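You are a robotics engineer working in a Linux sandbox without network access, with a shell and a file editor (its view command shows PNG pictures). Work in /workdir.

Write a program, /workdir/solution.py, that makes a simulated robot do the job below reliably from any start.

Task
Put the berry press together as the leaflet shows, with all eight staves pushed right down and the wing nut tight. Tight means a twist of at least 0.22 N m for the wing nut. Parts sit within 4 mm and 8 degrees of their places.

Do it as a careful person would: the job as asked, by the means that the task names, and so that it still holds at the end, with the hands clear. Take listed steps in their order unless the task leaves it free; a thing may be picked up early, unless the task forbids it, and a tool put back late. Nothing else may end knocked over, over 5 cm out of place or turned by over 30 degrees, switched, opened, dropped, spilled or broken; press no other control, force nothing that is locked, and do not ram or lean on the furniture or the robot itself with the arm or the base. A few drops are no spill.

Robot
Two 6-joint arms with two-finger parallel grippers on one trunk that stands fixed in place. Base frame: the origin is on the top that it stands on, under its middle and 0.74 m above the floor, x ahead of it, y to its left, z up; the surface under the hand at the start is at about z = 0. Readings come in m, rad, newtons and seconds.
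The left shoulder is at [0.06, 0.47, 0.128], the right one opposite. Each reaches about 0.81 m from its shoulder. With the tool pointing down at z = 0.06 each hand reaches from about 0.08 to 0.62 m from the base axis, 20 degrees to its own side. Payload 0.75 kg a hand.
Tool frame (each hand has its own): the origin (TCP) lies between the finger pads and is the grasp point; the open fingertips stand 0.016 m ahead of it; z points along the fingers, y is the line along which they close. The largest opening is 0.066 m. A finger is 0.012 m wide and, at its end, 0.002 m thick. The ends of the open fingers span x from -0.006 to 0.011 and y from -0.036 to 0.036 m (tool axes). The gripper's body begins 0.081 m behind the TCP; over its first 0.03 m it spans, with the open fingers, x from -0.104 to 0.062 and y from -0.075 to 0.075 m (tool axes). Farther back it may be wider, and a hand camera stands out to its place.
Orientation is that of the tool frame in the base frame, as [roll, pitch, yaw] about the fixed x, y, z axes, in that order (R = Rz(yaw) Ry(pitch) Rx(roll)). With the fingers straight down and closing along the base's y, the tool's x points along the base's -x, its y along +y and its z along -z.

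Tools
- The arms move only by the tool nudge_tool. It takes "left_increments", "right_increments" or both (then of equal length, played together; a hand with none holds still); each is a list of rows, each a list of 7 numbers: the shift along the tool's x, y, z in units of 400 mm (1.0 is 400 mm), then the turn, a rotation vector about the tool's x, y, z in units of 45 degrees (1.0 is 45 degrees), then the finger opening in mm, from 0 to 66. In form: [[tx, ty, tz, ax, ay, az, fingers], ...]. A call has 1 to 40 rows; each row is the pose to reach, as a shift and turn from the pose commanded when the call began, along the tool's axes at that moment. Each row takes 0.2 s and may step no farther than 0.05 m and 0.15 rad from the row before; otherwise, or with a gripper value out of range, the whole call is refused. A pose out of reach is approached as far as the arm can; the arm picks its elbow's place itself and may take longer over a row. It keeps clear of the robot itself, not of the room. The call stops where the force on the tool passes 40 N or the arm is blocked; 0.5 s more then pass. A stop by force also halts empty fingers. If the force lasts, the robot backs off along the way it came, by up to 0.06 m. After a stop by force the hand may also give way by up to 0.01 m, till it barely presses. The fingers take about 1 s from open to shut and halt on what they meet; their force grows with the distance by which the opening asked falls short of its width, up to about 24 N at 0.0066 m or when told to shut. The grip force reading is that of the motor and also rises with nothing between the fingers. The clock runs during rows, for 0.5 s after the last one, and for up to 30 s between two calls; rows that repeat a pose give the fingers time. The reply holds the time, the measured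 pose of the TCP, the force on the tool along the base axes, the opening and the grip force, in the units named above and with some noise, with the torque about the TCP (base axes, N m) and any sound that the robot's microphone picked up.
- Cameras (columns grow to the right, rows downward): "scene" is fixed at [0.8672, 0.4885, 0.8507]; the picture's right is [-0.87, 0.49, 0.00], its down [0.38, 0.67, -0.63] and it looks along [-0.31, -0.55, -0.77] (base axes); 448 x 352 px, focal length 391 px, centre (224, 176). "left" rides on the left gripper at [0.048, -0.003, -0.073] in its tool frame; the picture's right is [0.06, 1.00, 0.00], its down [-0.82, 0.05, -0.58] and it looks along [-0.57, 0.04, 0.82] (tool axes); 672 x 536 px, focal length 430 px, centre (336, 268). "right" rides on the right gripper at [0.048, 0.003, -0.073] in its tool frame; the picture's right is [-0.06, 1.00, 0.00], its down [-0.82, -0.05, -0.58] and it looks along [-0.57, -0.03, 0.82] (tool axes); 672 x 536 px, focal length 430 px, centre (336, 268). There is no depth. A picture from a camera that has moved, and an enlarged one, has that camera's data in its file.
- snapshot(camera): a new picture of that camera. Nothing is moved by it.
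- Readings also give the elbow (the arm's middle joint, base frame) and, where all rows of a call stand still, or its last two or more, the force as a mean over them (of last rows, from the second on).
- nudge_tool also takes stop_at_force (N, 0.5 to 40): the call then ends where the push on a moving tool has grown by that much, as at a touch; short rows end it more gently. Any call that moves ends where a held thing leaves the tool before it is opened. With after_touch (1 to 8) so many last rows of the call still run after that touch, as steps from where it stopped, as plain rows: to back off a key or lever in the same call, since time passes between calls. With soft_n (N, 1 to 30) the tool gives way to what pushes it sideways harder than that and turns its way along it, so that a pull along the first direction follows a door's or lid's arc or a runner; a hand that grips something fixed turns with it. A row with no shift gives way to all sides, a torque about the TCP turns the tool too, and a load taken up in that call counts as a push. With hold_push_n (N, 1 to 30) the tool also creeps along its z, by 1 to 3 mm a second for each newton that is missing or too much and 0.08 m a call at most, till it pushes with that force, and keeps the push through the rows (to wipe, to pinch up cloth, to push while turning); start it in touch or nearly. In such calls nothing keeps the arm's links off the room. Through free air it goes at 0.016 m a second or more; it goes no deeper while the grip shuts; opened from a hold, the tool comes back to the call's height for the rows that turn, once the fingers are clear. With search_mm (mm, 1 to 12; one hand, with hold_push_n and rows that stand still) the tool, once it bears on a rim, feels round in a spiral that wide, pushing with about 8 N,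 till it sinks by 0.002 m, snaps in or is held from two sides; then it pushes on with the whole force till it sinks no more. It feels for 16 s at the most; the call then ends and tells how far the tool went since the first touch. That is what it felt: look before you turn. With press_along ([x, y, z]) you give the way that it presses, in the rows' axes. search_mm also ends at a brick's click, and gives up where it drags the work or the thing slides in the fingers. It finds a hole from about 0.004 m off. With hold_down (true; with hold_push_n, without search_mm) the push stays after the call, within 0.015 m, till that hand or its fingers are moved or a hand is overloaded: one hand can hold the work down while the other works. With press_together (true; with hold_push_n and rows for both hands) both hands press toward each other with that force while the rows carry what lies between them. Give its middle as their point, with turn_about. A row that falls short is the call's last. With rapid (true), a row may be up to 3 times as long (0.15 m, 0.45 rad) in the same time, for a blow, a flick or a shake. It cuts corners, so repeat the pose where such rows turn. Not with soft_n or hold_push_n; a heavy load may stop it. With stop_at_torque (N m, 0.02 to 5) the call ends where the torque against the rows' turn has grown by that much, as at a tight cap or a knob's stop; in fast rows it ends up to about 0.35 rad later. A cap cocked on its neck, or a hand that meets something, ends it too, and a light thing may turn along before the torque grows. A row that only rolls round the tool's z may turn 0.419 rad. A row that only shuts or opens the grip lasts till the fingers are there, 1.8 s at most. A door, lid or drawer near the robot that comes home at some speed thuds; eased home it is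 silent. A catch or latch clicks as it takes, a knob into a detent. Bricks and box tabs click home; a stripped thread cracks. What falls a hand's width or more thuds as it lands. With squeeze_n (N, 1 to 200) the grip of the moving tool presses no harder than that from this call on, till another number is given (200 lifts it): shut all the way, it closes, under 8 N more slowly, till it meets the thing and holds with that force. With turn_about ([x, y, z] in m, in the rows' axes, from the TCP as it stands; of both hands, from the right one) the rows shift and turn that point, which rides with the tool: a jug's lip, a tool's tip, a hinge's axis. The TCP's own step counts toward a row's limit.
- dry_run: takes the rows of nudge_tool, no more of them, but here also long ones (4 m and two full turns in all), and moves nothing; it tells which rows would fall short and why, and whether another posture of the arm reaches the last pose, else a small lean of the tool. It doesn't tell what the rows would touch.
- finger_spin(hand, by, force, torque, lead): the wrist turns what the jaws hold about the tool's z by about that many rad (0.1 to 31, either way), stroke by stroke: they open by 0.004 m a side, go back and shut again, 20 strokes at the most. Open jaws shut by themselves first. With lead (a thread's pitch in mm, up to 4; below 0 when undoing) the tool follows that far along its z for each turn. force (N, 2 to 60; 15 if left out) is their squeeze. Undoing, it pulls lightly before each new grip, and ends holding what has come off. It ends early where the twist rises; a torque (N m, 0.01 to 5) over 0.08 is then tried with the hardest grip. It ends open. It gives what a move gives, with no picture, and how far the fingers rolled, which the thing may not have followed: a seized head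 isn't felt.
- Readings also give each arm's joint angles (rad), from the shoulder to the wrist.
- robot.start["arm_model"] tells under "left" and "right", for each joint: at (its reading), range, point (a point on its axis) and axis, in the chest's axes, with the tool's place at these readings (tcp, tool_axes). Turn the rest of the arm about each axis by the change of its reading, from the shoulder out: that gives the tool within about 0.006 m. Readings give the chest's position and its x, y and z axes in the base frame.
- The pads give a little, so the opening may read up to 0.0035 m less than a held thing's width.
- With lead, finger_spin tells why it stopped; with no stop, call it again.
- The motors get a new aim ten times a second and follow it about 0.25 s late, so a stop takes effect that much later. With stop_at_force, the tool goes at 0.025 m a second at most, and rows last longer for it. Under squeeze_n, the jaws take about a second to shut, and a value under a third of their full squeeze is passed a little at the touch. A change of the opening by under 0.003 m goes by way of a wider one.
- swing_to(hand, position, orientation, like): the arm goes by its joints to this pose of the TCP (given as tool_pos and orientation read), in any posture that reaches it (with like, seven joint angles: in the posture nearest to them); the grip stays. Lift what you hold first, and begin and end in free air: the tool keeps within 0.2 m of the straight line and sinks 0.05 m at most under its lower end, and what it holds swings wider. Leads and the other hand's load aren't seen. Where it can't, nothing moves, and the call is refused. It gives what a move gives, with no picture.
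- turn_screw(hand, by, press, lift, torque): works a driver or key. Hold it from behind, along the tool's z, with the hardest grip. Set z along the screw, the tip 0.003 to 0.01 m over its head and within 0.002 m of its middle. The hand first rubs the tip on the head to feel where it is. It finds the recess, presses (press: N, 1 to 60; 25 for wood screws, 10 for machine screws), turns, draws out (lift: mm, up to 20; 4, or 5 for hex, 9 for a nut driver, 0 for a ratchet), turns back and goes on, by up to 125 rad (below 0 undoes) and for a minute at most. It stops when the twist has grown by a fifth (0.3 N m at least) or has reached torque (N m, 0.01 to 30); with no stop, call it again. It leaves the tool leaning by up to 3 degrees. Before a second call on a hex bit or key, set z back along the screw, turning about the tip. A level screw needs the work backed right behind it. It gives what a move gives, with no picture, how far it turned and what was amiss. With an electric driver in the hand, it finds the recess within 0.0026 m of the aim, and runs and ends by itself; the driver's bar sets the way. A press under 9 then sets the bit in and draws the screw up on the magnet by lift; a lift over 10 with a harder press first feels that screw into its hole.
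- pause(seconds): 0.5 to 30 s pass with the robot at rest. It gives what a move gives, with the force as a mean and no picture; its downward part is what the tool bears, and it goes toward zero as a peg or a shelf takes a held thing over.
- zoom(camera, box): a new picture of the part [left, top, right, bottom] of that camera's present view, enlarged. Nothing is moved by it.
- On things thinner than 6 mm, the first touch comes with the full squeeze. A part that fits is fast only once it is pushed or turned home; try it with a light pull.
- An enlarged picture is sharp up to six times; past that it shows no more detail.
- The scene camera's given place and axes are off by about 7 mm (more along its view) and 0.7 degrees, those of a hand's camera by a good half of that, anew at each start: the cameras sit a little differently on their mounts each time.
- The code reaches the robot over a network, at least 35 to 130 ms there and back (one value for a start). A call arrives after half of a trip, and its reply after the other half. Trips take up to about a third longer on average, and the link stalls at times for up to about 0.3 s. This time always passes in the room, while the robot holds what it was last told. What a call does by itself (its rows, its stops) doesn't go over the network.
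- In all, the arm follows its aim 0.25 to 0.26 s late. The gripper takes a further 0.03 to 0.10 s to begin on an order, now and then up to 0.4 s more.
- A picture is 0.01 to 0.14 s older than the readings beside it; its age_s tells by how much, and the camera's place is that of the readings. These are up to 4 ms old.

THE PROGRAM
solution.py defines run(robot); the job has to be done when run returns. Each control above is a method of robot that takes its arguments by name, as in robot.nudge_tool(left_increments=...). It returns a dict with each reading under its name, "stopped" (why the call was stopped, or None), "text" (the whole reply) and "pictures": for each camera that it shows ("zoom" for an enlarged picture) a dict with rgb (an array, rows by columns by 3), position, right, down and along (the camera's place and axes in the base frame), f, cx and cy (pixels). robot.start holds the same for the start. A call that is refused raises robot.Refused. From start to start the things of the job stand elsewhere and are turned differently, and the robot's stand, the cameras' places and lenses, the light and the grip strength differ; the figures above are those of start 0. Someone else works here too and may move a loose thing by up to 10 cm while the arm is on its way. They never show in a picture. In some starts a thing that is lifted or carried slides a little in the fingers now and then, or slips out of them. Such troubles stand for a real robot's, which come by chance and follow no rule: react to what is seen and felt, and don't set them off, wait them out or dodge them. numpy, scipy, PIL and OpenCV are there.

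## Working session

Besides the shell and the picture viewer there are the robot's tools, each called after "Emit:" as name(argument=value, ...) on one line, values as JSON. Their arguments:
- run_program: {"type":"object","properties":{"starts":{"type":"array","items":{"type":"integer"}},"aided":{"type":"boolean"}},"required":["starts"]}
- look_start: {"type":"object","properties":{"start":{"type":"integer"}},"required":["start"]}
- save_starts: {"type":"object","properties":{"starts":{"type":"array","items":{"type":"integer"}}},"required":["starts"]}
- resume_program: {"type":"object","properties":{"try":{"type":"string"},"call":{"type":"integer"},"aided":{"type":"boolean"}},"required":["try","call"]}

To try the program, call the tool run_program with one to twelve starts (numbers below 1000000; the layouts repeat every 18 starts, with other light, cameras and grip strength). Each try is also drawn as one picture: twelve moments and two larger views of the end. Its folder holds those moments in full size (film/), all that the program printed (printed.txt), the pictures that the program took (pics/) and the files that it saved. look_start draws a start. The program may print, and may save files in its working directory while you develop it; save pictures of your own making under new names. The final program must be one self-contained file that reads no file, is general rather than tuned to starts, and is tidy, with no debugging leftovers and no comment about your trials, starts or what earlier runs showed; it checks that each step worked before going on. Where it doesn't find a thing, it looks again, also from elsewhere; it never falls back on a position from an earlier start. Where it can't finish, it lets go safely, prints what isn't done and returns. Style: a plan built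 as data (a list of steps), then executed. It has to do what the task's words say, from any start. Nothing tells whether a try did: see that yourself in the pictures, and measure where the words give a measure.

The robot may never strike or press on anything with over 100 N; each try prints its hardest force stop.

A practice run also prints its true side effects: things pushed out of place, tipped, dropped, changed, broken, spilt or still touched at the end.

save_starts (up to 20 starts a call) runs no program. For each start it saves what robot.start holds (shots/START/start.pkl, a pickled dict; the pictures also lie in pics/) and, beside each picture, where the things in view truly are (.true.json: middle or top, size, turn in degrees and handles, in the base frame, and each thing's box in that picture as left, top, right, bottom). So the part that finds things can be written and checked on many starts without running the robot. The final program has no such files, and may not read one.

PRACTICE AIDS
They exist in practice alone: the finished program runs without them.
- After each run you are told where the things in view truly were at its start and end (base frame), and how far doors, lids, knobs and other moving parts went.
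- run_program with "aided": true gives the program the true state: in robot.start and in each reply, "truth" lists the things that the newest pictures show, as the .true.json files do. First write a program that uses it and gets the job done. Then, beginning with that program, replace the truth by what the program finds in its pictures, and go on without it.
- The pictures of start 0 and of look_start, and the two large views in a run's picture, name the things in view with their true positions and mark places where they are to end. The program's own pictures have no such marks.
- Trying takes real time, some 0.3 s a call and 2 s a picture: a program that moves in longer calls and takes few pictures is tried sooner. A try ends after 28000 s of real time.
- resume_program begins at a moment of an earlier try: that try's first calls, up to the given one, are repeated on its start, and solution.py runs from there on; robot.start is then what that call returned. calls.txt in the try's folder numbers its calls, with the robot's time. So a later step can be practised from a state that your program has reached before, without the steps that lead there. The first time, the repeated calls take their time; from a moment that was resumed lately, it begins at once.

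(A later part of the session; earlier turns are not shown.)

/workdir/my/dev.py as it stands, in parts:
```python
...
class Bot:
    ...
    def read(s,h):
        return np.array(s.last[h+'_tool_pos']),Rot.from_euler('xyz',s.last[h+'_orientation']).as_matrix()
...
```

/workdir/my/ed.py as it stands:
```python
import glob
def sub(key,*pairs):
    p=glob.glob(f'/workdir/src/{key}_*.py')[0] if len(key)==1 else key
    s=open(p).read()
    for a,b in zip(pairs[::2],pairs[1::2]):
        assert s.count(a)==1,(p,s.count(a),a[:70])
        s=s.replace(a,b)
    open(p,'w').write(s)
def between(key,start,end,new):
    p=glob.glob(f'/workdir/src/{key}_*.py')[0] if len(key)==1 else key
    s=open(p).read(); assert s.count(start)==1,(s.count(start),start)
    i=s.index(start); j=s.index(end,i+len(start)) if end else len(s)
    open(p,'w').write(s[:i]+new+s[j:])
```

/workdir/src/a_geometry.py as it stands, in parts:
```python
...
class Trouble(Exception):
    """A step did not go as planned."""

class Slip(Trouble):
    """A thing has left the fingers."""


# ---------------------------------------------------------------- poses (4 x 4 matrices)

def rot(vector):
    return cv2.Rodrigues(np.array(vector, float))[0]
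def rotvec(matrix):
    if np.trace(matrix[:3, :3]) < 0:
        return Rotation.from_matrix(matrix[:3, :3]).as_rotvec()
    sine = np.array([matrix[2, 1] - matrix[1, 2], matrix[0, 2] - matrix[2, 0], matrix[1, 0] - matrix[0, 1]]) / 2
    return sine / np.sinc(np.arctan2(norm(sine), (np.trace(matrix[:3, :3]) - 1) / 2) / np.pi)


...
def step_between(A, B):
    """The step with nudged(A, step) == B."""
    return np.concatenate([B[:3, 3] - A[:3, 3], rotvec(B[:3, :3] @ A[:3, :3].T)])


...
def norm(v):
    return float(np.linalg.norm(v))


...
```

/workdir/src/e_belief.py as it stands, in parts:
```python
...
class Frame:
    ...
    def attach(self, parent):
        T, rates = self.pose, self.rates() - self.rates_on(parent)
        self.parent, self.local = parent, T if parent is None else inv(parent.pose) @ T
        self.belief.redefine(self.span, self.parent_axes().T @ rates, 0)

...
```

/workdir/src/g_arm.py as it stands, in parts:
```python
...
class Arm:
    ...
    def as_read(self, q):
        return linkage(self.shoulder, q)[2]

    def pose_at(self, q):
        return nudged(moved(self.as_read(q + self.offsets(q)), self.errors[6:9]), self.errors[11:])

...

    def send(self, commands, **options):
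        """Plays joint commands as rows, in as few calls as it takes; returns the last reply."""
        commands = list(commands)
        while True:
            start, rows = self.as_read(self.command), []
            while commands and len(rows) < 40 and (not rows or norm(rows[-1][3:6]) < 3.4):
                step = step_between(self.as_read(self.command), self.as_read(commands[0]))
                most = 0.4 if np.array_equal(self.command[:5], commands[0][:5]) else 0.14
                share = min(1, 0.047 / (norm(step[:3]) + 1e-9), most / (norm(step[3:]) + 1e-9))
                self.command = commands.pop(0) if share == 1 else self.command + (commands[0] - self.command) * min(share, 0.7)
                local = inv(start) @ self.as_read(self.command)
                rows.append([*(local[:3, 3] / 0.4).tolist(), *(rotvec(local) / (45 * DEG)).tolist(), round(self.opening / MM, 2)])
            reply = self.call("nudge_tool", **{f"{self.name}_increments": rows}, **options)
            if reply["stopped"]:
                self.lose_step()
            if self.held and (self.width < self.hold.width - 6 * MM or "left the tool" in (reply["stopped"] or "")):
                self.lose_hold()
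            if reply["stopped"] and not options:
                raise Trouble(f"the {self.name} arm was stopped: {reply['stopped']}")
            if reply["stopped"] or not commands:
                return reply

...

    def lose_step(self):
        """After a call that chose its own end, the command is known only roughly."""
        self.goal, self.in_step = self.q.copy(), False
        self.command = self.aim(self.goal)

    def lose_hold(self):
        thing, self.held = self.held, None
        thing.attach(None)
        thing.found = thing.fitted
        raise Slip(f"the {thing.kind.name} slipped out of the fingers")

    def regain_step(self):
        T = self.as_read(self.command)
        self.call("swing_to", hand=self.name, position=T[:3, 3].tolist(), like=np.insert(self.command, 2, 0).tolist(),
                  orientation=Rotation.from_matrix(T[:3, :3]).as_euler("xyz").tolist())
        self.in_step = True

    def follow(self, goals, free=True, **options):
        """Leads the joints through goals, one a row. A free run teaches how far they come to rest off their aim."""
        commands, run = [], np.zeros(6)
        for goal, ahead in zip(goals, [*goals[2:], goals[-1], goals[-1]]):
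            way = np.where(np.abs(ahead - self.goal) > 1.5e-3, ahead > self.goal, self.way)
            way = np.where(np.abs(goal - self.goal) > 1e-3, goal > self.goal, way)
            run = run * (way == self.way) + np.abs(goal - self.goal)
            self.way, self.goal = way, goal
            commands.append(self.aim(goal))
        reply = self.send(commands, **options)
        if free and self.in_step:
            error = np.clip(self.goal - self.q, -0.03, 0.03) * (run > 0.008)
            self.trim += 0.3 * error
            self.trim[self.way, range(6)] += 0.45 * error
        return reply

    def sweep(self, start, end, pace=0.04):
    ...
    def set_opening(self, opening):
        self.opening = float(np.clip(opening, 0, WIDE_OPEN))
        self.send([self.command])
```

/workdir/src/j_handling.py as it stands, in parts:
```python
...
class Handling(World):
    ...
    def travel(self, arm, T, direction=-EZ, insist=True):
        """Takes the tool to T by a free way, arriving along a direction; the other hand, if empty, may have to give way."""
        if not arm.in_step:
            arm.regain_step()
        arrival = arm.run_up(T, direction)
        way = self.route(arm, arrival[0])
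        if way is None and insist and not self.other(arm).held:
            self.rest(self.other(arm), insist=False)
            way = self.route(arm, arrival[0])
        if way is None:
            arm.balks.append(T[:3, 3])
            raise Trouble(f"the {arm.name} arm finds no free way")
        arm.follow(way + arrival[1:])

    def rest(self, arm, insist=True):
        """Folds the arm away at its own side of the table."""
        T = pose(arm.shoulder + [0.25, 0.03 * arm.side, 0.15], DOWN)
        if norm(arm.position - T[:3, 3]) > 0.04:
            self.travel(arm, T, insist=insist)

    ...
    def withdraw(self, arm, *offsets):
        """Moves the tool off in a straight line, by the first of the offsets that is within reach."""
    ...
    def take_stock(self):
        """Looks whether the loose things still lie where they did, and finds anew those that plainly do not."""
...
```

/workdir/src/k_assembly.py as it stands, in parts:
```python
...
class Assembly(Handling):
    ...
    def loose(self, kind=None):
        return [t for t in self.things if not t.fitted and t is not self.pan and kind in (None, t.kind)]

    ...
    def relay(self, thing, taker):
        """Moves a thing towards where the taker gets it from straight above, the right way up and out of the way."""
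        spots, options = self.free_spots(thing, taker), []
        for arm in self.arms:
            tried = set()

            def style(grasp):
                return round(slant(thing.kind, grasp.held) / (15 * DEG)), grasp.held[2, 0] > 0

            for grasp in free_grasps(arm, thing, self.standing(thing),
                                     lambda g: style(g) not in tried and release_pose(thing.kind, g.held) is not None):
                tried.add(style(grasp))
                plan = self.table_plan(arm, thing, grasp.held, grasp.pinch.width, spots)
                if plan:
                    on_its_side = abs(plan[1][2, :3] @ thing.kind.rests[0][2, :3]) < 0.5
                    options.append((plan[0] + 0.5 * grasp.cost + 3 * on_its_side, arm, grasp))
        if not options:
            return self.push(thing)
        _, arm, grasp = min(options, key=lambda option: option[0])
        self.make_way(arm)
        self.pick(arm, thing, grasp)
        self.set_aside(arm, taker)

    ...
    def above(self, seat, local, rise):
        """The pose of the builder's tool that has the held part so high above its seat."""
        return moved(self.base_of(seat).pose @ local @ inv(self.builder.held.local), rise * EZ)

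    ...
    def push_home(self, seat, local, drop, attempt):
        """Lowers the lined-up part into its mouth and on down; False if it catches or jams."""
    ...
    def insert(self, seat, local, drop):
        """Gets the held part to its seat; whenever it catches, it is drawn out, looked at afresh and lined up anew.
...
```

```bash
cd /workdir && sed -n 400,800p src/k_*.py; cat src/l_*.py
```

```text
                        familiar = 0 if self.meeting is None else 5 * norm(T[:3, 3] - self.meeting)
                        options.append((strain + 5 * T[2, 3] + familiar, T, taken, spot, joints))
            for _, T, taken, spot, joints in sorted(options, key=lambda option: option[0])[:400]:
                postures = [arm.bodies(q, 40 * MM) for arm, q in zip((self.helper, self.builder, self.builder), joints)]
                if all(min(room.gap(bodies), room.height(bodies)) > 22 * MM for bodies in postures):
                    return T, taken, spot
        return None

    def hand_over(self):
        """The helper holds out what it has, and the builder takes it; False if the hands cannot meet on it or see it."""
        giver, taker, thing = self.helper, self.builder, self.helper.held
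        plan = self.meeting_plan(thing, inv(thing.local), giver.hold.width)
        if plan is None:
            return False
        T, taken, spot = plan
        self.meeting = T[:3, 3]
        self.travel(giver, T @ inv(thing.local))
        if not self.see_held(self.look(giver, landmarks=0), giver) and not self.see_held(giver.snapshot(), giver):
            return False
        taker.opening = spot.width + 18 * MM
        self.travel(taker, thing.pose @ taken @ shift(z=-STAND_OFF), (thing.pose @ taken)[:3, 2])
        if not self.see(taker.snapshot(), taker.camera, thing, 0.42, [spread_of(2 * MM, 4 * DEG)]):
            self.withdraw(taker, -STAND_OFF * taker.pose[:3, 2])
            self.rest(taker)
            return False
        self.close_in(taker, thing.pose @ taken)
        self.shut_on(taker, thing, spot)
        giver.held = None
        giver.set_opening(giver.hold.width + 18 * MM)
        self.withdraw(giver, -0.06 * giver.pose[:3, 2])
        self.see_held(taker.snapshot(), taker)
        return True

    def fetch_stave(self):
        """The helper picks up the stave nearest to the press and holds it out, and the builder takes it by its end."""
        giver = self.helper
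        if not giver.held:
            if not any(t.found for t in self.loose(STAVE)):
                self.search(self.loose(STAVE)[:1])
            staves = sorted((t for t in self.loose(STAVE) if t.found),
                            key=lambda t: norm(t.position - self.site) + giver.balks_near(t.position, 45 * MM) - t.propped)
            for stave in staves:
                grasps = free_grasps(giver, stave, self.standing(stave), lambda g: g.held[2, 0] * g.pinch.centre[2] < 0, (120, 120, 120))
                grasp = next((g for g in itertools.islice(grasps, 6) if self.meeting_plan(stave, g.held, g.pinch.width)), None)
                if grasp:
                    break
            else:
                self.relay(staves[0], giver)
                raise Trouble("a stave had to be moved first")
            self.pick(giver, stave, grasp)
        if not self.hand_over():
            self.set_aside(giver, giver)
            raise Trouble("the stave could not be handed over as it was held")

    # ---- fitting a part

    def see_press(self, view, camera, without=()):
        """Learns where the press stands, from its pan, its cage and the topmost of the parts on its spindle."""
        parts = [t for t in self.things if (t.fitted or t is self.pan) and t not in without]
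        marks = [t for t in parts if t.kind in (PAN, CAGE)]
        marks += sorted((t for t in parts if t.kind not in (PAN, CAGE, STAVE)), key=lambda t: t.position[2])[-2:]
        slips = [spread_of(np.array([size, size, 0]) * MM, np.array([0, 0, size]) * DEG) for size in (1.5, 7)]
        self.see(view, camera, self.pan, 0.36, slips, parts, learn=False)
        return any([self.see(view, camera, mark, 0.4, group=[t for t in parts if t is mark or t.parent is mark is self.cage])
                    for mark in marks])

    def poses_aside(self, arm, distance):
        """Free poses that lie so far beside the tool, and a little above it."""
        obstacles = self.obstacles(arm, arm.held)
        sides = [moved(arm.pose_at(arm.goal), np.r_[offset, 20 * MM]) for offset in circle(distance, 8)]
        return [T for T in sides if arm.joints_for(T, 0.05) is not None and self.clearance(arm, arm.must_reach(T), obstacles) > 10 * MM]

    def peer(self, arm):
        """Looks at the press from the side on which the held part hides the least of it, and comes back."""
        here, sides, view = arm.pose_at(arm.goal), self.poses_aside(arm, 75 * MM), arm.snapshot()
        marks = [t.body for t in (self.pan, self.cage) if t.fitted or t is self.pan]

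        def shown(T):
            view.camera = T @ arm.camera.local
            hand = hand_bodies(T, arm.width) + [(arm.held.shape, T @ arm.held.local)]
            return sum(len(visible_edges(view, *mark, hand + marks)[0]) for mark in marks)

        if not sides:
            return False
        self.travel(arm, max(sides, key=shown))
        if not self.see_press(arm.snapshot(), arm.camera):
            return False
        self.travel(arm, here)
        return True

    def look_aside(self, arm):
        """Looks at the held part away from the cage, whose edges may pass for its own."""
        sides = self.poses_aside(arm, 50 * MM)
        if sides:
            self.travel(arm, max(sides, key=lambda T: norm(T[:3, 3] - self.pan.position)))
            self.make_out(arm.snapshot(), arm, 3 * DEG)

    def above(self, seat, local, rise):
        """The pose of the builder's tool that has the held part so high above its seat."""
        return moved(self.base_of(seat).pose @ local @ inv(self.builder.held.local), rise * EZ)

    def line_up(self, seat, local, rise):
        """Brings the held part to hover straight above its seat."""
        arm, thing = self.builder, self.builder.held
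        for _ in range(3):
            view = arm.snapshot()
            self.make_out(view, arm, (0.5 if seat.kind is STAVE else 2) * DEG)
            if not self.see_press(view, arm.camera) and not self.peer(arm):
                self.rest(arm)
                self.pan.found = False
                raise Trouble("the press is not where it was")
            T = self.above(seat, local, rise)
            foot = apply(inv(arm.pose), thing.position - EZ * thing.kind.height(UPRIGHT))
            miss = arm.miss(T, foot, EZ)
            arm.settle(T, -EZ, foot, 0.8 * MM)
            if miss < 4 * MM:
                return

    def lower(self, distance, pace):
        arm = self.builder
        goals = arm.onward(-distance * EZ, pace)
        arm.follow(goals + goals[-1:], free=False)

    def rise_of(self, seat, thing):
        return thing.position[2] - (self.base_of(seat).pose @ seat.local)[2, 3]

    def stir(self, seat, rise, widths):
        """Leads the hand round in ever wider circles while it presses on, until the held part has sunk below a rise."""
        arm, thing = self.builder, self.builder.held
        middle, last = arm.pose_at(arm.goal), 0
        for width in widths:
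            if self.rise_of(seat, thing) < rise:
                break
            ring = np.c_[circle(1, 9), np.zeros(9)] * np.linspace((last + width) / 2, width, 9)[:, None] * MM
            arm.follow([arm.must_reach(moved(middle, offset)) for offset in ring], free=False)
            last = width
        if last:
            arm.follow([arm.must_reach(middle)] * 2, free=False)
        return self.rise_of(seat, thing) < rise

    def push_home(self, seat, local, drop, attempt):
        """Lowers the lined-up part into its mouth and on down; False if it catches or jams."""
        thing, is_stave = self.builder.held, seat.kind is STAVE
        self.lower(self.rise_of(seat, thing) - seat.entry + 9 * MM, 3 * MM)
        if seat.kind is NUT:
            return self.stir(seat, seat.entry - 2.5 * MM, (2.5, 4)) and self.start_thread(seat)
        if not self.stir(seat, max(seat.entry - 4.5 * MM, drop), (3, 4.5, 6, 7.5)[:1 + attempt // 2 if is_stave else 4]):
            return False
        if is_stave:
            self.lower(11 * MM, 5.5 * MM)
            if self.rise_of(seat, thing) > seat.entry - 13 * MM:
                return False
        self.lower(self.rise_of(seat, thing) - drop + 4 * MM, 7 * MM)
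        self.stir(seat, drop + 2.5 * MM, (3, 5))
        beside = norm((thing.position - (self.base_of(seat).pose @ local)[:3, 3])[:2])
        return self.rise_of(seat, thing) < drop + 9 * MM and beside < 7 * MM

    def insert(self, seat, local, drop):
        """Gets the held part to its seat; whenever it catches, it is drawn out, looked at afresh and lined up anew.

        If that does not help, it goes back on the table, to be taken differently.
        """
        arm, thing = self.builder, self.builder.held
        for attempt in range(5):
            self.line_up(seat, local, seat.entry + 6 * MM)
            if self.push_home(seat, local, drop, attempt):
                return
            self.withdraw(arm, (self.above(seat, local, seat.entry + 15 * MM) - arm.pose_at(arm.goal))[2, 3] * EZ)
            if seat.kind is STAVE:
                self.look_aside(arm)
                self.travel(arm, self.above(seat, local, seat.entry + 13 * MM))
        self.withdraw(arm, (SPINDLE_TOP - PAN_FLOOR if seat.kind is CAGE else 20 * MM) * EZ)
        self.set_aside(arm, self.helper if seat.kind is STAVE else arm)
        raise Trouble(f"the {thing.kind.name} does not go in")

    def take_back(self, seat):
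        """Takes hold again of a part that is not well seated, and draws it out."""
        arm, thing, (held, spot) = self.builder, seat.thing, seat.hold
        arm.opening = spot.width + 9 * MM
        self.travel(arm, thing.pose @ held @ shift(z=-0.6 * STAND_OFF), (thing.pose @ held)[:3, 2])
        self.see(arm.snapshot(), arm.camera, thing)
        self.close_in(arm, thing.pose @ held)
        self.shut_on(arm, thing, spot)
        seat.thing, thing.fitted = None, False
        self.withdraw(arm, (seat.entry + 18 * MM - self.rise_of(seat, thing)) * EZ)

    def fit_part(self, seat):
        arm = self.builder
        self.find_press()
        if self.is_seated(seat):
            return
        if seat.thing:
            self.take_back(seat)
        if not arm.held:
            self.fetch_stave() if seat.kind is STAVE else self.fetch(seat)
        thing, base = arm.held, self.base_of(seat)
        plan = self.seat_plan(seat, thing, inv(thing.local), arm.hold.width)
        if plan is None:
            self.set_aside(arm, self.helper if seat.kind is STAVE else arm)
            raise Trouble(f"the {thing.kind.name} cannot be fitted as it is held")
        local, drop = plan
        if seat.kind is NUT:
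            local = local @ turn(EZ, ROLL_END - arm.side * arm.must_reach(self.above(seat, local, seat.entry))[5])
        if seat.kind is CAGE and norm((thing.position - base.position)[:2]) > 15 * MM:
            self.travel(arm, self.above(seat, local, SPINDLE_TOP - PAN_FLOOR + 12 * MM))
            arm.follow(arm.line(arm.pose_at(arm.goal), self.above(seat, local, seat.entry + 20 * MM), 15 * MM))
        elif seat.kind is not CAGE:
            self.travel(arm, self.above(seat, local, seat.entry + 13 * MM))
        seat.hold = inv(thing.local), arm.hold
        try:
            self.insert(seat, local, drop)
            seat.hold = inv(thing.local), arm.hold
            self.let_go(arm, 7 * MM if seat.kind is not NUT else 14 * MM, base)
        except Slip as slip:
            print(f"{slip} above its seat")
        seat.thing, thing.fitted, thing.found = thing, True, True
        doubt = spread_of(np.array([1.2, 1.2, 1]) * MM, np.array([1.5, 1.5, 3]) * DEG)
        thing.put(thing.pose if seat.kind is NUT else base.pose @ local, doubt, base)
        self.withdraw(arm, EZ * max(0.045, SPINDLE_TOP + 0.045 - arm.position[2] if seat.kind is not STAVE else 0))

    def find_press(self):
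        """Finds the pan anew, with all that is in it, if it was not where it should be."""
        if self.pan.found:
            return
        parts = [t for t in self.things if t.fitted]
        try:
            for part in parts:
                part.found = False
            self.search([self.pan])
        finally:
            for part in parts:
                part.found = True
        if not parts and norm((self.pan.position - self.site)[:2]) > 30 * MM:
            self.bring_pan()

    def misfit(self, seat):
        """How far a fitted part is beside and above its place, and how far it is tilted and turned in all."""
        off = inv(seat.local) @ seat.thing.local
        turned = min(norm(rotvec(off @ like)) for like in seat.kind.likes(120))
        return norm(off[:2, 3]), off[2, 3], angle_between(off[:3, 2] * np.sign(off[2, 2]), EZ), turned

    def sits_well(self, seat):
        beside, above, tilt, turned = self.misfit(seat)
        if seat.kind is NUT:
            return beside < 3 * MM and above < seat.entry - 2 * MM and tilt < 5 * DEG
        return beside < 3.6 * MM and above < 2.5 * MM and turned < 6.5 * DEG and (seat.kind is not CAGE or tilt < 2 * DEG)

    def is_seated(self, seat):
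        """Looks at a fitted part, from elsewhere too if need be; one that is not to be seen there counts as lost."""
        arm, thing, is_there = self.builder, seat.thing, False
        if thing is None:
            return False
        slips = [spread_of(np.array([1, 1, 2]) * MM * size, np.array([1.5, 1.5, 3]) * DEG * size) for size in (1.5, 4)]
        slips.append(spread_of(np.array([2 * MM, 2 * MM, seat.entry / 2]), 3 * DEG))
        for again in (False, True):
            view = self.inspect(arm, thing.position) if again else arm.snapshot()
            if view:
                self.see_press(view, arm.camera, [thing])
            if view and self.see(view, arm.camera, thing, 0.45, slips):
                is_there = True
                if self.sits_well(seat):
                    return True
        if not is_there:
            seat.thing, thing.fitted, thing.found = None, False, False
            thing.attach(None)
        return False

    # ---- the wing nut

    def twist(self, angle, pace=0.125, **options):
        """Turns the held nut clockwise about its own axis; returns whether the twist rose."""
        arm = self.builder
        start = arm.pose_at(arm.goal)
        axis = apply(start, arm.held.local[:3, 3])
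        angles = np.linspace(0, angle, 2 + int(abs(angle) / pace))[1:]
        goals = [arm.must_reach(shift(*axis) @ turn(EZ, -a) @ shift(*-axis) @ start) for a in angles]
        return arm.follow(goals + goals[-1:], free=False, **options)["stopped"]

    def roll_left(self):
        return ROLL_END + self.builder.side * self.builder.goal[5]

    def start_thread(self, seat):
        """Gives the nut its first turn on the spindle's end; returns whether it has sunk over it."""
        arm, nut = self.builder, self.builder.held
        self.twist(self.roll_left(), stop_at_torque=0.25)
        self.see_held(arm.snapshot(), arm)
        return self.rise_of(seat, nut) < seat.entry - 3 * MM and norm((nut.position - self.pan.position)[:2]) < 5 * MM

    def grip_nut(self, nut):
        """Turns the open hand back as far as it can, and takes the nut by its body, between the wings."""
        arm = self.builder
        centre = apply(nut.pose, NUT_BODY.centre)
        grips = []
        for yaw in np.r_[-24:25:6, 156:205:6] * DEG:
            across = rot(EZ * (heading_of(nut.pose[:, 1]) + yaw)) @ EX
            T = shift(*centre - NUT_BODY.centre) @ tool_at(NUT_BODY, -EZ, across)
            q = arm.joints_for(T)
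            if q is not None and abs(q[5]) < ROLL_END:
                grips.append((-arm.side * q[5] + 0.01 * abs(wrap(yaw, np.pi)), T, q))
        if not grips:
            raise Trouble("the wing nut is out of reach")
        _, T, q = min(grips, key=lambda grip: grip[0])
        arm.opening = NUT_BODY.width + 14 * MM
        if norm((arm.position - T[:3, 3])[:2]) < 12 * MM and arm.in_step:
            arm.roll_to(q[5])
        else:
            self.travel(arm, moved(T, 40 * MM * EZ))
        self.close_in(arm, T)
        self.shut_on(arm, nut, replace(NUT_BODY, across=nut.pose[:3, :3].T @ T[:3, 1]))

    def release_nut(self, seat):
        arm, nut = self.builder, seat.thing
        stands = pose([*self.pan.position[:2], nut.position[2]], turn(EZ, heading_of(nut.pose[:, 0])))
        arm.held = None
        arm.set_opening(NUT_BODY.width + 14 * MM)
        nut.put(stands, spread_of(np.array([0.3, 0.3, 1]) * MM, np.array([0.5, 0.5, 4]) * DEG), self.pan)
        self.withdraw(arm, 42 * MM * EZ)
        view = arm.snapshot()
        self.see_press(view, arm.camera, [nut])
        self.see(view, arm.camera, nut, 0.4, [spread_of(np.array([0, 0, size]) * MM, np.array([0, 0, 8 * size]) * DEG) for size in (1, 4)])

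    def snug(self, seat):
        """Adds to the twist by small steps until it is ample, or the wrist turns on without it."""
        arm = self.builder
        start = arm.q[5]
        for _ in range(12):
            self.twist(0.022)
            seat.twist = max(seat.twist, arm.wrench[5])
            if seat.twist > 1.2 * TIGHT or abs(arm.q[5] - start) > 0.15:
                break
        arm.relax()

    def screw_down(self, seat):
        """Runs the nut down stroke by stroke, slowly as it nears the collar, and tightens it."""
        arm, nut = self.builder, seat.thing
        if arm.held:
            self.release_nut(seat)
        for _ in range(20):
            if self.is_tight(seat):
                return
            pace = 0.05 if self.rise_of(seat, nut) < 2.8 * MM else 0.125
            self.grip_nut(nut)
            with suppress(Slip):
                self.lower(2 * MM, 2 * MM)
                if self.twist(self.roll_left(), pace, stop_at_torque=0.2) and self.rise_of(seat, nut) < 4 * MM:
                    self.snug(seat)
            self.release_nut(seat)
        raise Trouble("it does not come tight")

    def is_tight(self, seat):
        return seat.twist > TIGHT and self.rise_of(seat, seat.thing) < 3 * MM

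    # ---- troubles, and the end

    def recover(self):
        """Notes what has left the fingers, takes empty hands out of the way, and looks at the table again."""
        for arm in self.arms:
            with suppress(Trouble):
                arm.set_opening(arm.opening)
            with suppress(Trouble):
                if not arm.held:
                    arm.set_opening(max(arm.opening, 12 * MM))
                    self.rest(arm)
        self.take_stock()

    def stand_back(self):
        """Lets go of whatever is still in the fingers, where it is safe, and folds both arms away."""
        for arm in self.arms:
            if arm.held and arm.held.fitted:
                self.let_go(arm, 14 * MM, self.pan)
                self.withdraw(arm, 45 * MM * EZ)
        self.empty_hands(self.arms)
        for arm in (self.builder, self.helper):
            self.rest(arm)

    def hands_are_clear(self):
        return all(not arm.held and self.clearance(arm, arm.q, self.obstacles(arm)) > 5 * MM for arm in self.arms)


# ---------------------------------------------------------------- the plan

@dataclass
class Step:
    name: str
    do: Callable
    worked: Callable
    arguments: tuple = ()


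def make_plan():
    nut = on_spindle(NUT, PAN_FLOOR + 126 * MM)
    seats = [("the cage", Seat(CAGE, PAN, shift(z=PAN_FLOOR + 30 * MM), 10 * MM))]
    seats += [(f"stave {number + 1}", in_slot(number)) for number in range(8)]
    seats += [("the drain tube", on_spindle(TUBE, PAN_FLOOR)),
              ("the pressing plate", on_spindle(PLATE, PAN_FLOOR + 50 * MM)),
              ("the lower block", on_spindle(BLOCK, PAN_FLOOR + 84 * MM)),
              ("the upper block", on_spindle(BLOCK, PAN_FLOOR + 100 * MM, np.pi / 2)),
              ("the thrust collar", on_spindle(COLLAR, PAN_FLOOR + 116 * MM)),
              ("the wing nut", nut)]
    return [Step("find the parts", Assembly.survey, lambda job: all(thing.found for thing in job.things)),
            Step("bring the pan within reach", Assembly.bring_pan, Assembly.pan_is_near),
            *[Step(f"fit {name}", Assembly.fit_part, Assembly.is_seated, (seat,)) for name, seat in seats],
            Step("tighten the wing nut", Assembly.screw_down, Assembly.is_tight, (nut,)),
            Step("take the hands away", Assembly.stand_back, Assembly.hands_are_clear)]


def carry_out(job, step, tries=8):
    for _ in range(tries):
        try:
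            step.do(job, *step.arguments)
            if step.worked(job, *step.arguments):
                return True
            print(f"{step.name}: not right yet")
        except (Trouble, ValueError) as trouble:
            print(f"{step.name}: {trouble}")
            job.recover()
    return False


def run(robot):
    job, plan = Assembly(robot), make_plan()
    for number, step in enumerate(plan):
        if not carry_out(job, step):
            carry_out(job, plan[-1], 2)
            print("Not done:", "; ".join(left.name for left in plan[number:-1]) or step.name)
            return
    print("The press is together and the wing nut is tight.")
```

```bash
cd /workdir && rm -rf src_bak28 && cp -r src src_bak28 && cat > my/e27.py <<'EOF'
from ed import *
sub('a','''class Slip(Trouble):
    """A thing has left the fingers."""
''','''class Slip(Trouble):
    """A thing has left the fingers."""


class Stop(Trouble):
    """The robot has ended a move by itself."""
''')
between('g','    def send(self, commands, **options):','    def lose_step(self):','''    def stride(self, command):
        """As much of the way to a command as one row may go."""
        most, start = 0.4 if np.array_equal(self.command[:5], command[:5]) else 0.14, self.as_read(self.command)
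        while True:
            step = step_between(start, self.as_read(command))
            excess = max(norm(step[:3]) / 0.047, norm(step[3:]) / most, np.abs(command - self.command).max() / 0.5)
            if excess <= 1:
                return command
            command = self.command + (command - self.command) * min(0.99 / excess, 0.7)

    def send(self, commands, **options):
        """Plays joint commands as rows, in as few calls as it takes; returns why the move was ended early, if it was."""
        commands = list(commands)
        while True:
            start, rows = self.as_read(self.command), []
            while commands and len(rows) < 40 and (not rows or norm(rows[-1][3:6]) < 3.4):
                self.command = self.stride(commands[0])
                if self.command is commands[0]:
                    del commands[0]
                local = inv(start) @ self.as_read(self.command)
                rows.append([*(local[:3, 3] / 0.4).tolist(), *(rotvec(local) / (45 * DEG)).tolist(), round(self.opening / MM, 2)])
            reply = self.call("nudge_tool", **{f"{self.name}_increments": rows}, **options)
            is_cut, lag = "out of reach" in reply["text"], np.abs(self.q - self.command).max()
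            why = reply["stopped"] or ("it fell short" if lag > (0.1 if is_cut else 0.4) else "")
            if why or is_cut:
                self.lose_step()
            if self.held and (self.width < self.hold.width - 6 * MM or "left the tool" in why):
                self.lose_hold()
            if why and not options:
                raise Stop(f"the {self.name} arm was stopped: {why}")
            if why or not commands:
                return why

    def call(self, control, **arguments):
        try:
            reply = getattr(self.robot, control)(**arguments)
        except self.robot.Refused as refusal:
            self.lose_step()
            raise Trouble(f"{control} was refused: {refusal}") from refusal
        self.read(reply)
        return reply

''')
between('g','    def regain_step(self):','    def follow(self, goals','''    def regain_step(self):
        """Tells the arm afresh where to be, if its command is known only roughly."""
        if self.in_step:
            return
        self.command = np.clip(self.command, JOINT_LOW, JOINT_HIGH)
        T = self.as_read(self.command)
        with suppress(Trouble):
            self.call("swing_to", hand=self.name, position=T[:3, 3].tolist(), like=np.insert(self.command, 2, 0).tolist(),
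                      orientation=Rotation.from_matrix(T[:3, :3]).as_euler("xyz").tolist())
            self.in_step = True

''')
sub('g','''        reply = self.send(commands, **options)
''','''        why = self.send(commands, **options)
''','''            self.trim[self.way, range(6)] += 0.45 * error
        return reply
''','''            self.trim[self.way, range(6)] += 0.45 * error
        return why
''','''        self.opening = float(np.clip(opening, 0, WIDE_OPEN))
        self.send([self.command])
''','''        """Moves the fingers alone; a stop halts them too, so after one they are told again."""
        self.opening = float(np.clip(opening, 0, WIDE_OPEN))
        try:
            self.send([self.command])
        except Stop:
            self.send([self.command])
''')
sub('j','''        if not arm.in_step:
            arm.regain_step()
''','''        arm.regain_step()
''')
sub('k','''free=False, **options)["stopped"]''','''free=False, **options) != ""''',
'''            if self.push_home(seat, local, drop, attempt):
                return
            self.withdraw(arm, (self.above(seat, local, seat.entry + 15 * MM) - arm.pose_at(arm.goal))[2, 3] * EZ)
''','''            with suppress(Stop):
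                if self.push_home(seat, local, drop, attempt):
                    return
            self.withdraw(arm, (self.above(seat, local, seat.entry + 15 * MM) - arm.pose_at(arm.goal))[2, 3] * EZ)
            arm.regain_step()
''','''        except Slip as slip:
            print(f"{slip} above its seat")
''','''        except (Slip, Stop) as mishap:
            if arm.held:
                raise
            print(f"above the seat of the {thing.kind.name}: {mishap}")
''','''        if not options:
            raise Trouble(f"neither hand can get at the {thing.kind.name}")
''','''        if not options:
            thing.found = False
            raise Trouble(f"neither hand can get at the {thing.kind.name}")
''','''                    self.rest(arm)
        self.take_stock()
''','''                    self.rest(arm)
        for thing in self.loose():
            if thing.parent is not None and all(thing is not arm.held for arm in self.arms):
                thing.attach(None)
                thing.found = False
        self.take_stock()
''')
EOF
cd my && python3 e27.py && grep -n "follow(.*)\[\|= arm.follow\|= self.send\|\"stopped\"" ../src/*.py; cat sv.py; cat mock.py; cat tail.py | head -150
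```

```text
../src/g_arm.py:186:            why = reply["stopped"] or ("it fell short" if lag > (0.1 if is_cut else 0.4) else "")
../src/g_arm.py:236:        why = self.send(commands, **options)
from vis import *
def shape_of(n): return LINKS[1] if n=='LINK' else eval(n) if '[' in n else FINGERS[int(n[1:])] if n in('F1','F-1') else globals()[n].shape if isinstance(globals()[n],Kind) else globals()[n]
def records(run):
    d=glob.glob(f'/workdir/runs/{run}')[0]; f=open(d+'/sees.pkl','rb'); R={}
    try:
        while 1: r=pickle.load(f); R[r[0]]=(d,*r)
    except EOFError: return R
def unpack(r):
    d,n,vid,f,c,cam,bodies,others,origin,before,step,score=r
    v=View(cv2.imread(f'{d}/view{vid}.jpg')[...,::-1].copy(),f,c,cam)
    return v,[(shape_of(s),T) for s,T in bodies],[(shape_of(s),T) for s,T in others],origin,before,step,score
def placed(bodies,origin,step):
    M=pose(origin+step[:3],rot(step[3:]))@pose(-origin); return [(s,M@T) for s,T in bodies]
if __name__=='__main__':
    R=records(sys.argv[1]); ims=[]; refit='r' in sys.argv; full='f' in sys.argv
    for n in [int(a) for a in sys.argv[2:] if a.isdigit()]:
        v,b,o,origin,before,step,score=unpack(R[n])
        if refit: m=fit(v,b,origin,before,o); step,score=m.step,m.score
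        try: im=overlay(v,placed(b,origin,step),o,scale=3,crop=not full,pad=30)
        except Exception: im=v.rgb[...,::-1].copy()
        s=min(640/im.shape[1],640/im.shape[0]); im=cv2.resize(im,None,fx=s,fy=s,interpolation=cv2.INTER_AREA)
        cv2.putText(im,'%d %.2f'%(n,score),(4,18),0,.6,(255,0,255),2); ims.append(im)
    mont(ims,'/workdir/my/a.png',min(3,len(ims)))
from vis import *
import traceback
cams=pickle.load(open('cams.pkl','rb'))
NAME={PAN:'press pan',CAGE:'stave cage',STAVE:'oak stave',TUBE:'drain tube',PLATE:'pressing plate',BLOCK:'pressing block',COLLAR:'thrust collar',NUT:'wing nut'}
class Mock:
    class Refused(Exception): pass
    def __init__(s,d): s.start=d; s.calls=0; s.rows=0
def mcall(a,control,**k):
    a.robot.calls+=1; rows=k.get(a.name+'_increments',[]); a.robot.rows+=len(rows)
    a.q=a.goal.copy(); a.width=a.opening if a.opening>0 else (a.hold.width if a.held else a.expect)
    return dict(stopped=None)
Arm.call=mcall
Arm.snapshot=lambda a:None
World.rematch=lambda *a:False
World.look=lambda *a,**k:None
World.see=lambda *a,**k:True
Assembly.see_press=lambda *a,**k:True
def msearch(w,things):
    for t in things: t.found=True
Handling.search=msearch
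_so=Handling.shut_on
def so(w,arm,thing,spot): arm.expect=spot.width; return _so(w,arm,thing,spot)
Handling.shut_on=so
Assembly.is_seated=lambda w,s:s.thing is not None
Assembly.start_thread=lambda *a:True
LOG=[]
_pick=Handling.pick
def pk(w,arm,thing,g):
    if thing.kind is not STAVE or g.cost>.3: LOG.append('%s:%s(t%.0f s%.0f)'%(arm.name[0].upper(),thing.kind.name.split()[-1],angle_between((thing.pose@g.tool)[:3,2],-EZ)/DEG,slant(thing.kind,g.held)/DEG))
    return _pick(w,arm,thing,g)
Handling.pick=pk
_pd=Handling.put_down
def pd(w,arm,goal): LOG.append('->%.2f,%.2f'%tuple(goal[:2,3])); return _pd(w,arm,goal)
Handling.put_down=pd
_rk=Assembly.push
def rk(w,t):
    p=t.position; _rk(w,t); LOG.append('RAKE %s %s'%(t.kind.name,(t.position-p).round(2)))
Assembly.push=rk
_ho=Assembly.hand_over
def ho(w):
    t=w.helper.held; r=_ho(w)
    if t.kind is not STAVE: LOG.append('HAND %s %s s%.0f'%(r,t.position.round(2),slant(t.kind,inv(t.local))/DEG))
    return r
Assembly.hand_over=ho
def make(st):
    d=pickle.load(open(f'/workdir/shots/{st}/start.pkl','rb')); job=Assembly(Mock(d)); F=cams[st][1]; T=truths(st)
    job.find_board(); b=job.board.pose; board=pose([*apply(F,[.0557,-.2465,0])[:2],0],F)
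    job.leaflet=board@inv(b)@job.leaflet; job.board.put(board,np.zeros((6,6)))
    
    det=pickle.load(open(f'/tmp/det{st}.pkl','rb'))
    for kind in KIT:
        for thing,t in zip(job.all(kind),T[NAME[kind]]):
            c=np.array(t['centre'])
            if kind is PAN: P=pan_pose(t)
            elif kind is STAVE: P=pose([*c[:2],.0195],board@X_UP)
            else:
                m=[m for m in det if m[1]==kind.name and norm(m[2][:3,3]-c)<.025]
                R=max(m,key=lambda m:m[0])[2] if m else np.eye(4) if kind is not PLATE else turn(EX,.26)
                P=pose(c-R[:3,:3]@kind.shape.middle,R)
            thing.put(P,spread_of(1*MM,2*DEG)); thing.found=thing.seen=True; job.ground(thing)
    for a in job.arms: a.expect=.0118
    return job
def why(w,arm,goal):
    def gaps(q):
        B=arm.bodies(q,max(arm.width,arm.opening)); N=['f','f','palm','upper','fore']
        if arm.held: B.append((arm.held.shape,B[2][1]@arm.held.local)); N.append('held')
        O=[(t.kind.name.split()[-1],[t.body]) for t in w.things if t is not arm.held]+[('leaflet',[(LEAFLET,w.leaflet)])]+[('arm',a.bodies()) for a in w.arms if a is not arm]
        g=min((Obstacles(b,w.board.pose).gap([x]),n,m) for m,b in O for n,x in zip(N,B)); return '%.0f %s/%s at %s'%(g[0]*1e3,*g[1:],arm.pose_at(q)[:3,3].round(2)),g[0]
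    print('  start',gaps(arm.q)[0],'goal',gaps(goal)[0],arm.q.round(1),goal.round(1))
    for h in (.1,.27):
        C=[arm.q,arm.raised(arm.q,h),arm.raised(goal,h),goal]
        print('  ',h,[min((gaps(q) for q in np.linspace(a,b,6)),key=lambda g:g[1])[0] for a,b in itertools.pairwise(C)])
_route=Handling.route
def rt(w,arm,goal):
    r=_route(w,arm,goal)
    if r is None: why(w,arm,goal)
    return r
Handling.route=rt
if __name__=='__main__':
  for st in map(int,sys.argv[1:]):
    LOG.clear(); t0=time.time(); job=make(st)
    try:
        for a in job.arms: job.rest(a)
        for step in make_plan()[1:]:
            if 'tight' in step.name or 'hands' in step.name: continue
            for n in range(3):
                try:
                    step.do(job,*step.arguments)
                    if step.arguments or job.pan_is_near(): break
                    LOG.append('towed to %s'%job.pan.position.round(2))
                except Trouble as e:
                    if n==2: raise
                    LOG.append('[%s]'%e)
            if not step.arguments: job.pan_is_near(); LOG.append('SITE %s'%job.site[:2].round(2))
        LOG.append('OK')
    except Trouble as e: LOG.append('FAIL %s: %s %s'%(step.name,e,[f.name for f in traceback.extract_tb(e.__traceback__)][1:]))
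    print(st,'%.0fs %d calls %d rows'%(time.time()-t0,job.robot.calls,job.robot.rows),' '.join(LOG),flush=True)
import vis
class _P(pickle.Pickler):
    def persistent_id(s,o):
        if isinstance(o,Mock): return ('robot',)
        if isinstance(o,(Kind,Shape)):
            for n,v in vars(vis).items():
                if v is o: return ('g',n)
                if isinstance(v,Kind) and v.shape is o: return ('shape',n)
        if isinstance(o,type) and vars(vis).get(o.__name__) is o: return ('g',o.__name__)


# ======== development harness (not part of the final program)
import copyreg, json, os, pickle, sys, time, traceback, types
np.set_printoptions(precision=2, suppress=True, linewidth=200)
_G = globals()
_S = dict(calls=0, n=0, log=None, robot=None, t=0, truth=None, step='')
def _L(*a): print('[%d %.0f]' % (_S['calls'], _S['t']), *a, file=_S['log'], flush=True)
class _Robot:
    def __init__(s, r): s.r, s.start, s.Refused = r, r.start, r.Refused
    def __getattr__(s, name):
        def f(**k):
            r = getattr(s.r, name)(**k); _S['calls'] += 1; _S['t'] = r.get('t', _S['t'])
            if r.get('truth') and r.get('pictures'): _S['truth'] = r['truth']
            opts = {a: b for a, b in k.items() if 'increments' not in a and name != 'swing_to'}
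            if r.get('stopped') or (opts and name not in ('zoom', 'snapshot')): _L(name, opts, '|', r.get('stopped'), '|', [l for l in r['text'].split('\n') if not l.startswith(('left_', 'right_', 'chest', 't:'))])
            elif 'sound' in r.get('text', '') or 'heard' in r.get('text', ''): _L('SOUND', [l for l in r['text'].split('\n') if 'sound' in l or 'heard' in l])
            return r
        return f
class _P(pickle.Pickler):
    def persistent_id(s, o):
        if isinstance(o, _Robot): return ('robot',)
        if isinstance(o, (Kind, Shape)):
            for n, v in _G.items():
                if v is o: return ('g', n)
                if isinstance(v, Kind) and v.shape is o: return ('shape', n)
        if isinstance(o, type) and _G.get(o.__name__) is o: return ('g', o.__name__)
class _U(pickle.Unpickler):
    def persistent_load(s, p): return _S['robot'] if p[0] == 'robot' else _G[p[1]] if p[0] == 'g' else _G[p[1]].shape
def _name(w, f):
    return f.kind.name.split()[-1] if isinstance(f, Thing) else 'board' if f is w.board else f.name if isinstance(f, Arm) else 'cam'
_match = World.match
def _shape_name(s):
    for n, v in _G.items():
        if v is s or (isinstance(v, Kind) and v.shape is s): return n
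    if s in LINKS: return 'LINKS[%d]' % LINKS.index(s)
    return 'F%d' % (1 if s is FINGERS[1] else -1)
def _mat(w, view, camera, frame, bodies, others, *a, **k):
    m = _match(w, view, camera, frame, bodies, others, *a, **k); _S['n'] += 1
    if not hasattr(view, 'id'):
        view.id = _S['n']; cv2.imwrite('view%d.jpg' % view.id, np.ascontiguousarray(view.rgb[..., ::-1]), [1, 96, cv2.IMWRITE_JPEG_SAMPLING_FACTOR, cv2.IMWRITE_JPEG_SAMPLING_FACTOR_444])
    cam = 'scene' if camera is w.scene else camera.parent.name; m.n = _S['n']
    near = [b for b in others if b[0] is LEAFLET or norm(b[1][:3, 3] - frame.position) < 0.45]
    with open('sees.pkl', 'ab') as f: pickle.dump((m.n, view.id, view.f, view.centre, view.camera, [(_shape_name(s), T) for s, T in bodies], [(_shape_name(s), T) for s, T in near], frame.position, m.before, m.step, m.score), f)
    _S['log'].write('[%d %.0f]   see#%d %s>%s%s %.2f n%d %s %s sd %s\n' % (_S['calls'], _S['t'], m.n, cam[0], _name(w, frame), '+%d' % (len(bodies) - 1) if len(bodies) > 1 else '', m.score, m.count, (m.step[:3] / MM).round(1), (m.step[3:] / DEG).round(1), (np.sqrt(np.diag(m.before))[:3] / MM).round(1)))
    return m
World.match = _mat
_learn = World.learn
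def _lea(w, camera, frame, m):
    if m.n != _S['n']: _L('    took #%d' % m.n)
    return _learn(w, camera, frame, m)
World.learn = _lea
_follow = Arm.follow
def _fol(a, goals, *x, **k):
    r = _follow(a, goals, *x, **k)
    e = step_between(a.pose_at(goals[-1]), a.pose)
    _L('  %s %d rows at' % (a.name[0], len(goals)), (a.position / MM).round(0), 'err', (e[:3] / MM).round(1), '%.1f°' % (norm(e[3:]) / DEG), 'dq', ((a.q - goals[-1]) * 1e3).round(0), 'w%.1f' % (a.width / MM))
    return r
Arm.follow = _fol
_call = Arm.call
def _cal(a, *x, **k):
    try: r = _call(a, *x, **k)
    except Trouble as e:
        _L('REFUSED', a.name, e, np.array(k.get(a.name + '_increments', [[0]])[:3]).tolist(), 'q', a.q, 'cmd', a.command, 'goal', a.goal, 'err', a.errors, 'trim', a.trim, [f.name for f in traceback.extract_stack()][-12:]); raise
    if 'out of reach' in r['text'] or 'short' in r['text']: _L('SHORT', [l for l in r['text'].split('\n') if 'out of reach' in l or 'short' in l])
    with open('wrench.txt', 'a') as f: print(a.side, int(a.in_step), *a.q, *a.command, *a.wrench, file=f)
    return r
Arm.call = _cal
def _trace(cls, names):
    for n in names:
        def wrapper(f, n):
            def g(s, *a, **k):
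                _L(n, *[x.name if isinstance(x, Arm) else x.kind.name if hasattr(x, 'kind') else '' for x in a])
                return f(s, *a, **k)
            return g
        if hasattr(cls, n): setattr(cls, n, wrapper(getattr(cls, n), n))
_trace(Assembly, 'pick put_down relay search inspect shut_on let_go line_up take_back is_seated fetch_stave hand_over recover tow grip_nut push look_aside'.split())
def _after(name, say):
    f = getattr(Assembly, name)
    def g(s, *a, **k):
        r = f(s, *a, **k); _L(*say(s, r, *a)); return r
    setattr(Assembly, name, g)
_after('misfit', lambda s, r, seat: ('SEAT', seat.kind.name, 'beside %.1f above %.1f tilt %.1f turned %.1f' % (r[0] / MM, r[1] / MM, r[2] / DEG, r[3] / DEG)))
_after('twist', lambda s, r, a, *x: ('TWIST %.2f' % a, 'q5 %.3f lag %.3f' % (s.builder.q[5], s.builder.command[5] - s.builder.q[5]), s.builder.wrench, 'z %.1f' % (s.builder.position[2] / MM)))
_after('start_thread', lambda s, r, seat: ('THREAD', r, 'rise %.1f' % (s.rise_of(seat, s.builder.held) / MM)))
_after('release_nut', lambda s, r, seat: ('NUT rise %.1f twist %.2f' % (s.rise_of(seat, seat.thing) / MM, seat.twist),))
_after('push_home', lambda s, r, seat, *x: ('PUSH', seat.kind.name, x[2], r, 'rise %.1f' % (s.rise_of(seat, s.builder.held) / MM)))
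_after('peer', lambda s, r, a: ('PEERED', r))
def run(robot):
    _S['robot'] = rb = _Robot(robot); _S['log'] = open('log.txt', 'w'); t0 = time.time()
    conf = json.load(open('/workdir/my/conf.json')); plan = make_plan(); first = 0
    if robot.start['t'] > 0.5:
        job, first, seats, _S['calls'] = _U(open(conf['resume'], 'rb')).load()
        for s, old in zip(plan, seats):
            if s.arguments: s.arguments[0].__dict__.update({k: v for k, v in old[0].__dict__.items() if k in ('thing', 'twist', 'hold')})
    else: job = Assembly(rb)
    _G['_job'] = job
    def save(k, tag=''): _P(open('ck%d%s.pkl' % (k, tag), 'wb')).dump((job, k, [s.arguments for s in plan], _S['calls']))
    _print = print
    def pr(*a, **k):
        if 'file' not in k: _L('PRINT', *a)
        _print(*a, **k)
    _G['print'] = pr
    try:
        for k in range(first, min(len(plan), conf.get('until', 99))):
            if k in conf.get('skip', []): continue
            _S['step'] = k
            if 'exec' in conf: exec(open(conf['exec']).read(), _G, dict(job=job, plan=plan, k=k))
            _L('==== step', k, plan[k].name); save(k); _S['save'] = lambda tag, k=k: (save(k, tag), _L('saved', k, tag))
            if not carry_out(job, plan[k]): print('GAVE UP at', plan[k].name); save(k, 'x'); carry_out(job, plan[-1], 2); break
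        else: _L('==== end'); save(k + 1)
    except BaseException: print(traceback.format_exc()[-900:])
    for a in job.arms: _L(a.name, 'offsets', a.errors[:6] / DEG, a.errors[6:9] / MM, a.errors[9:11] / DEG, 'mount', step_between(a.mount, a.camera.local)[:3] / MM, 'trim', a.trim.ravel() * 1e3)
    print('calls', _S['calls'], 'sim %.0f s real %.0f s cpu %.0f s' % (_S['t'], time.time() - t0, time.process_time()))
```

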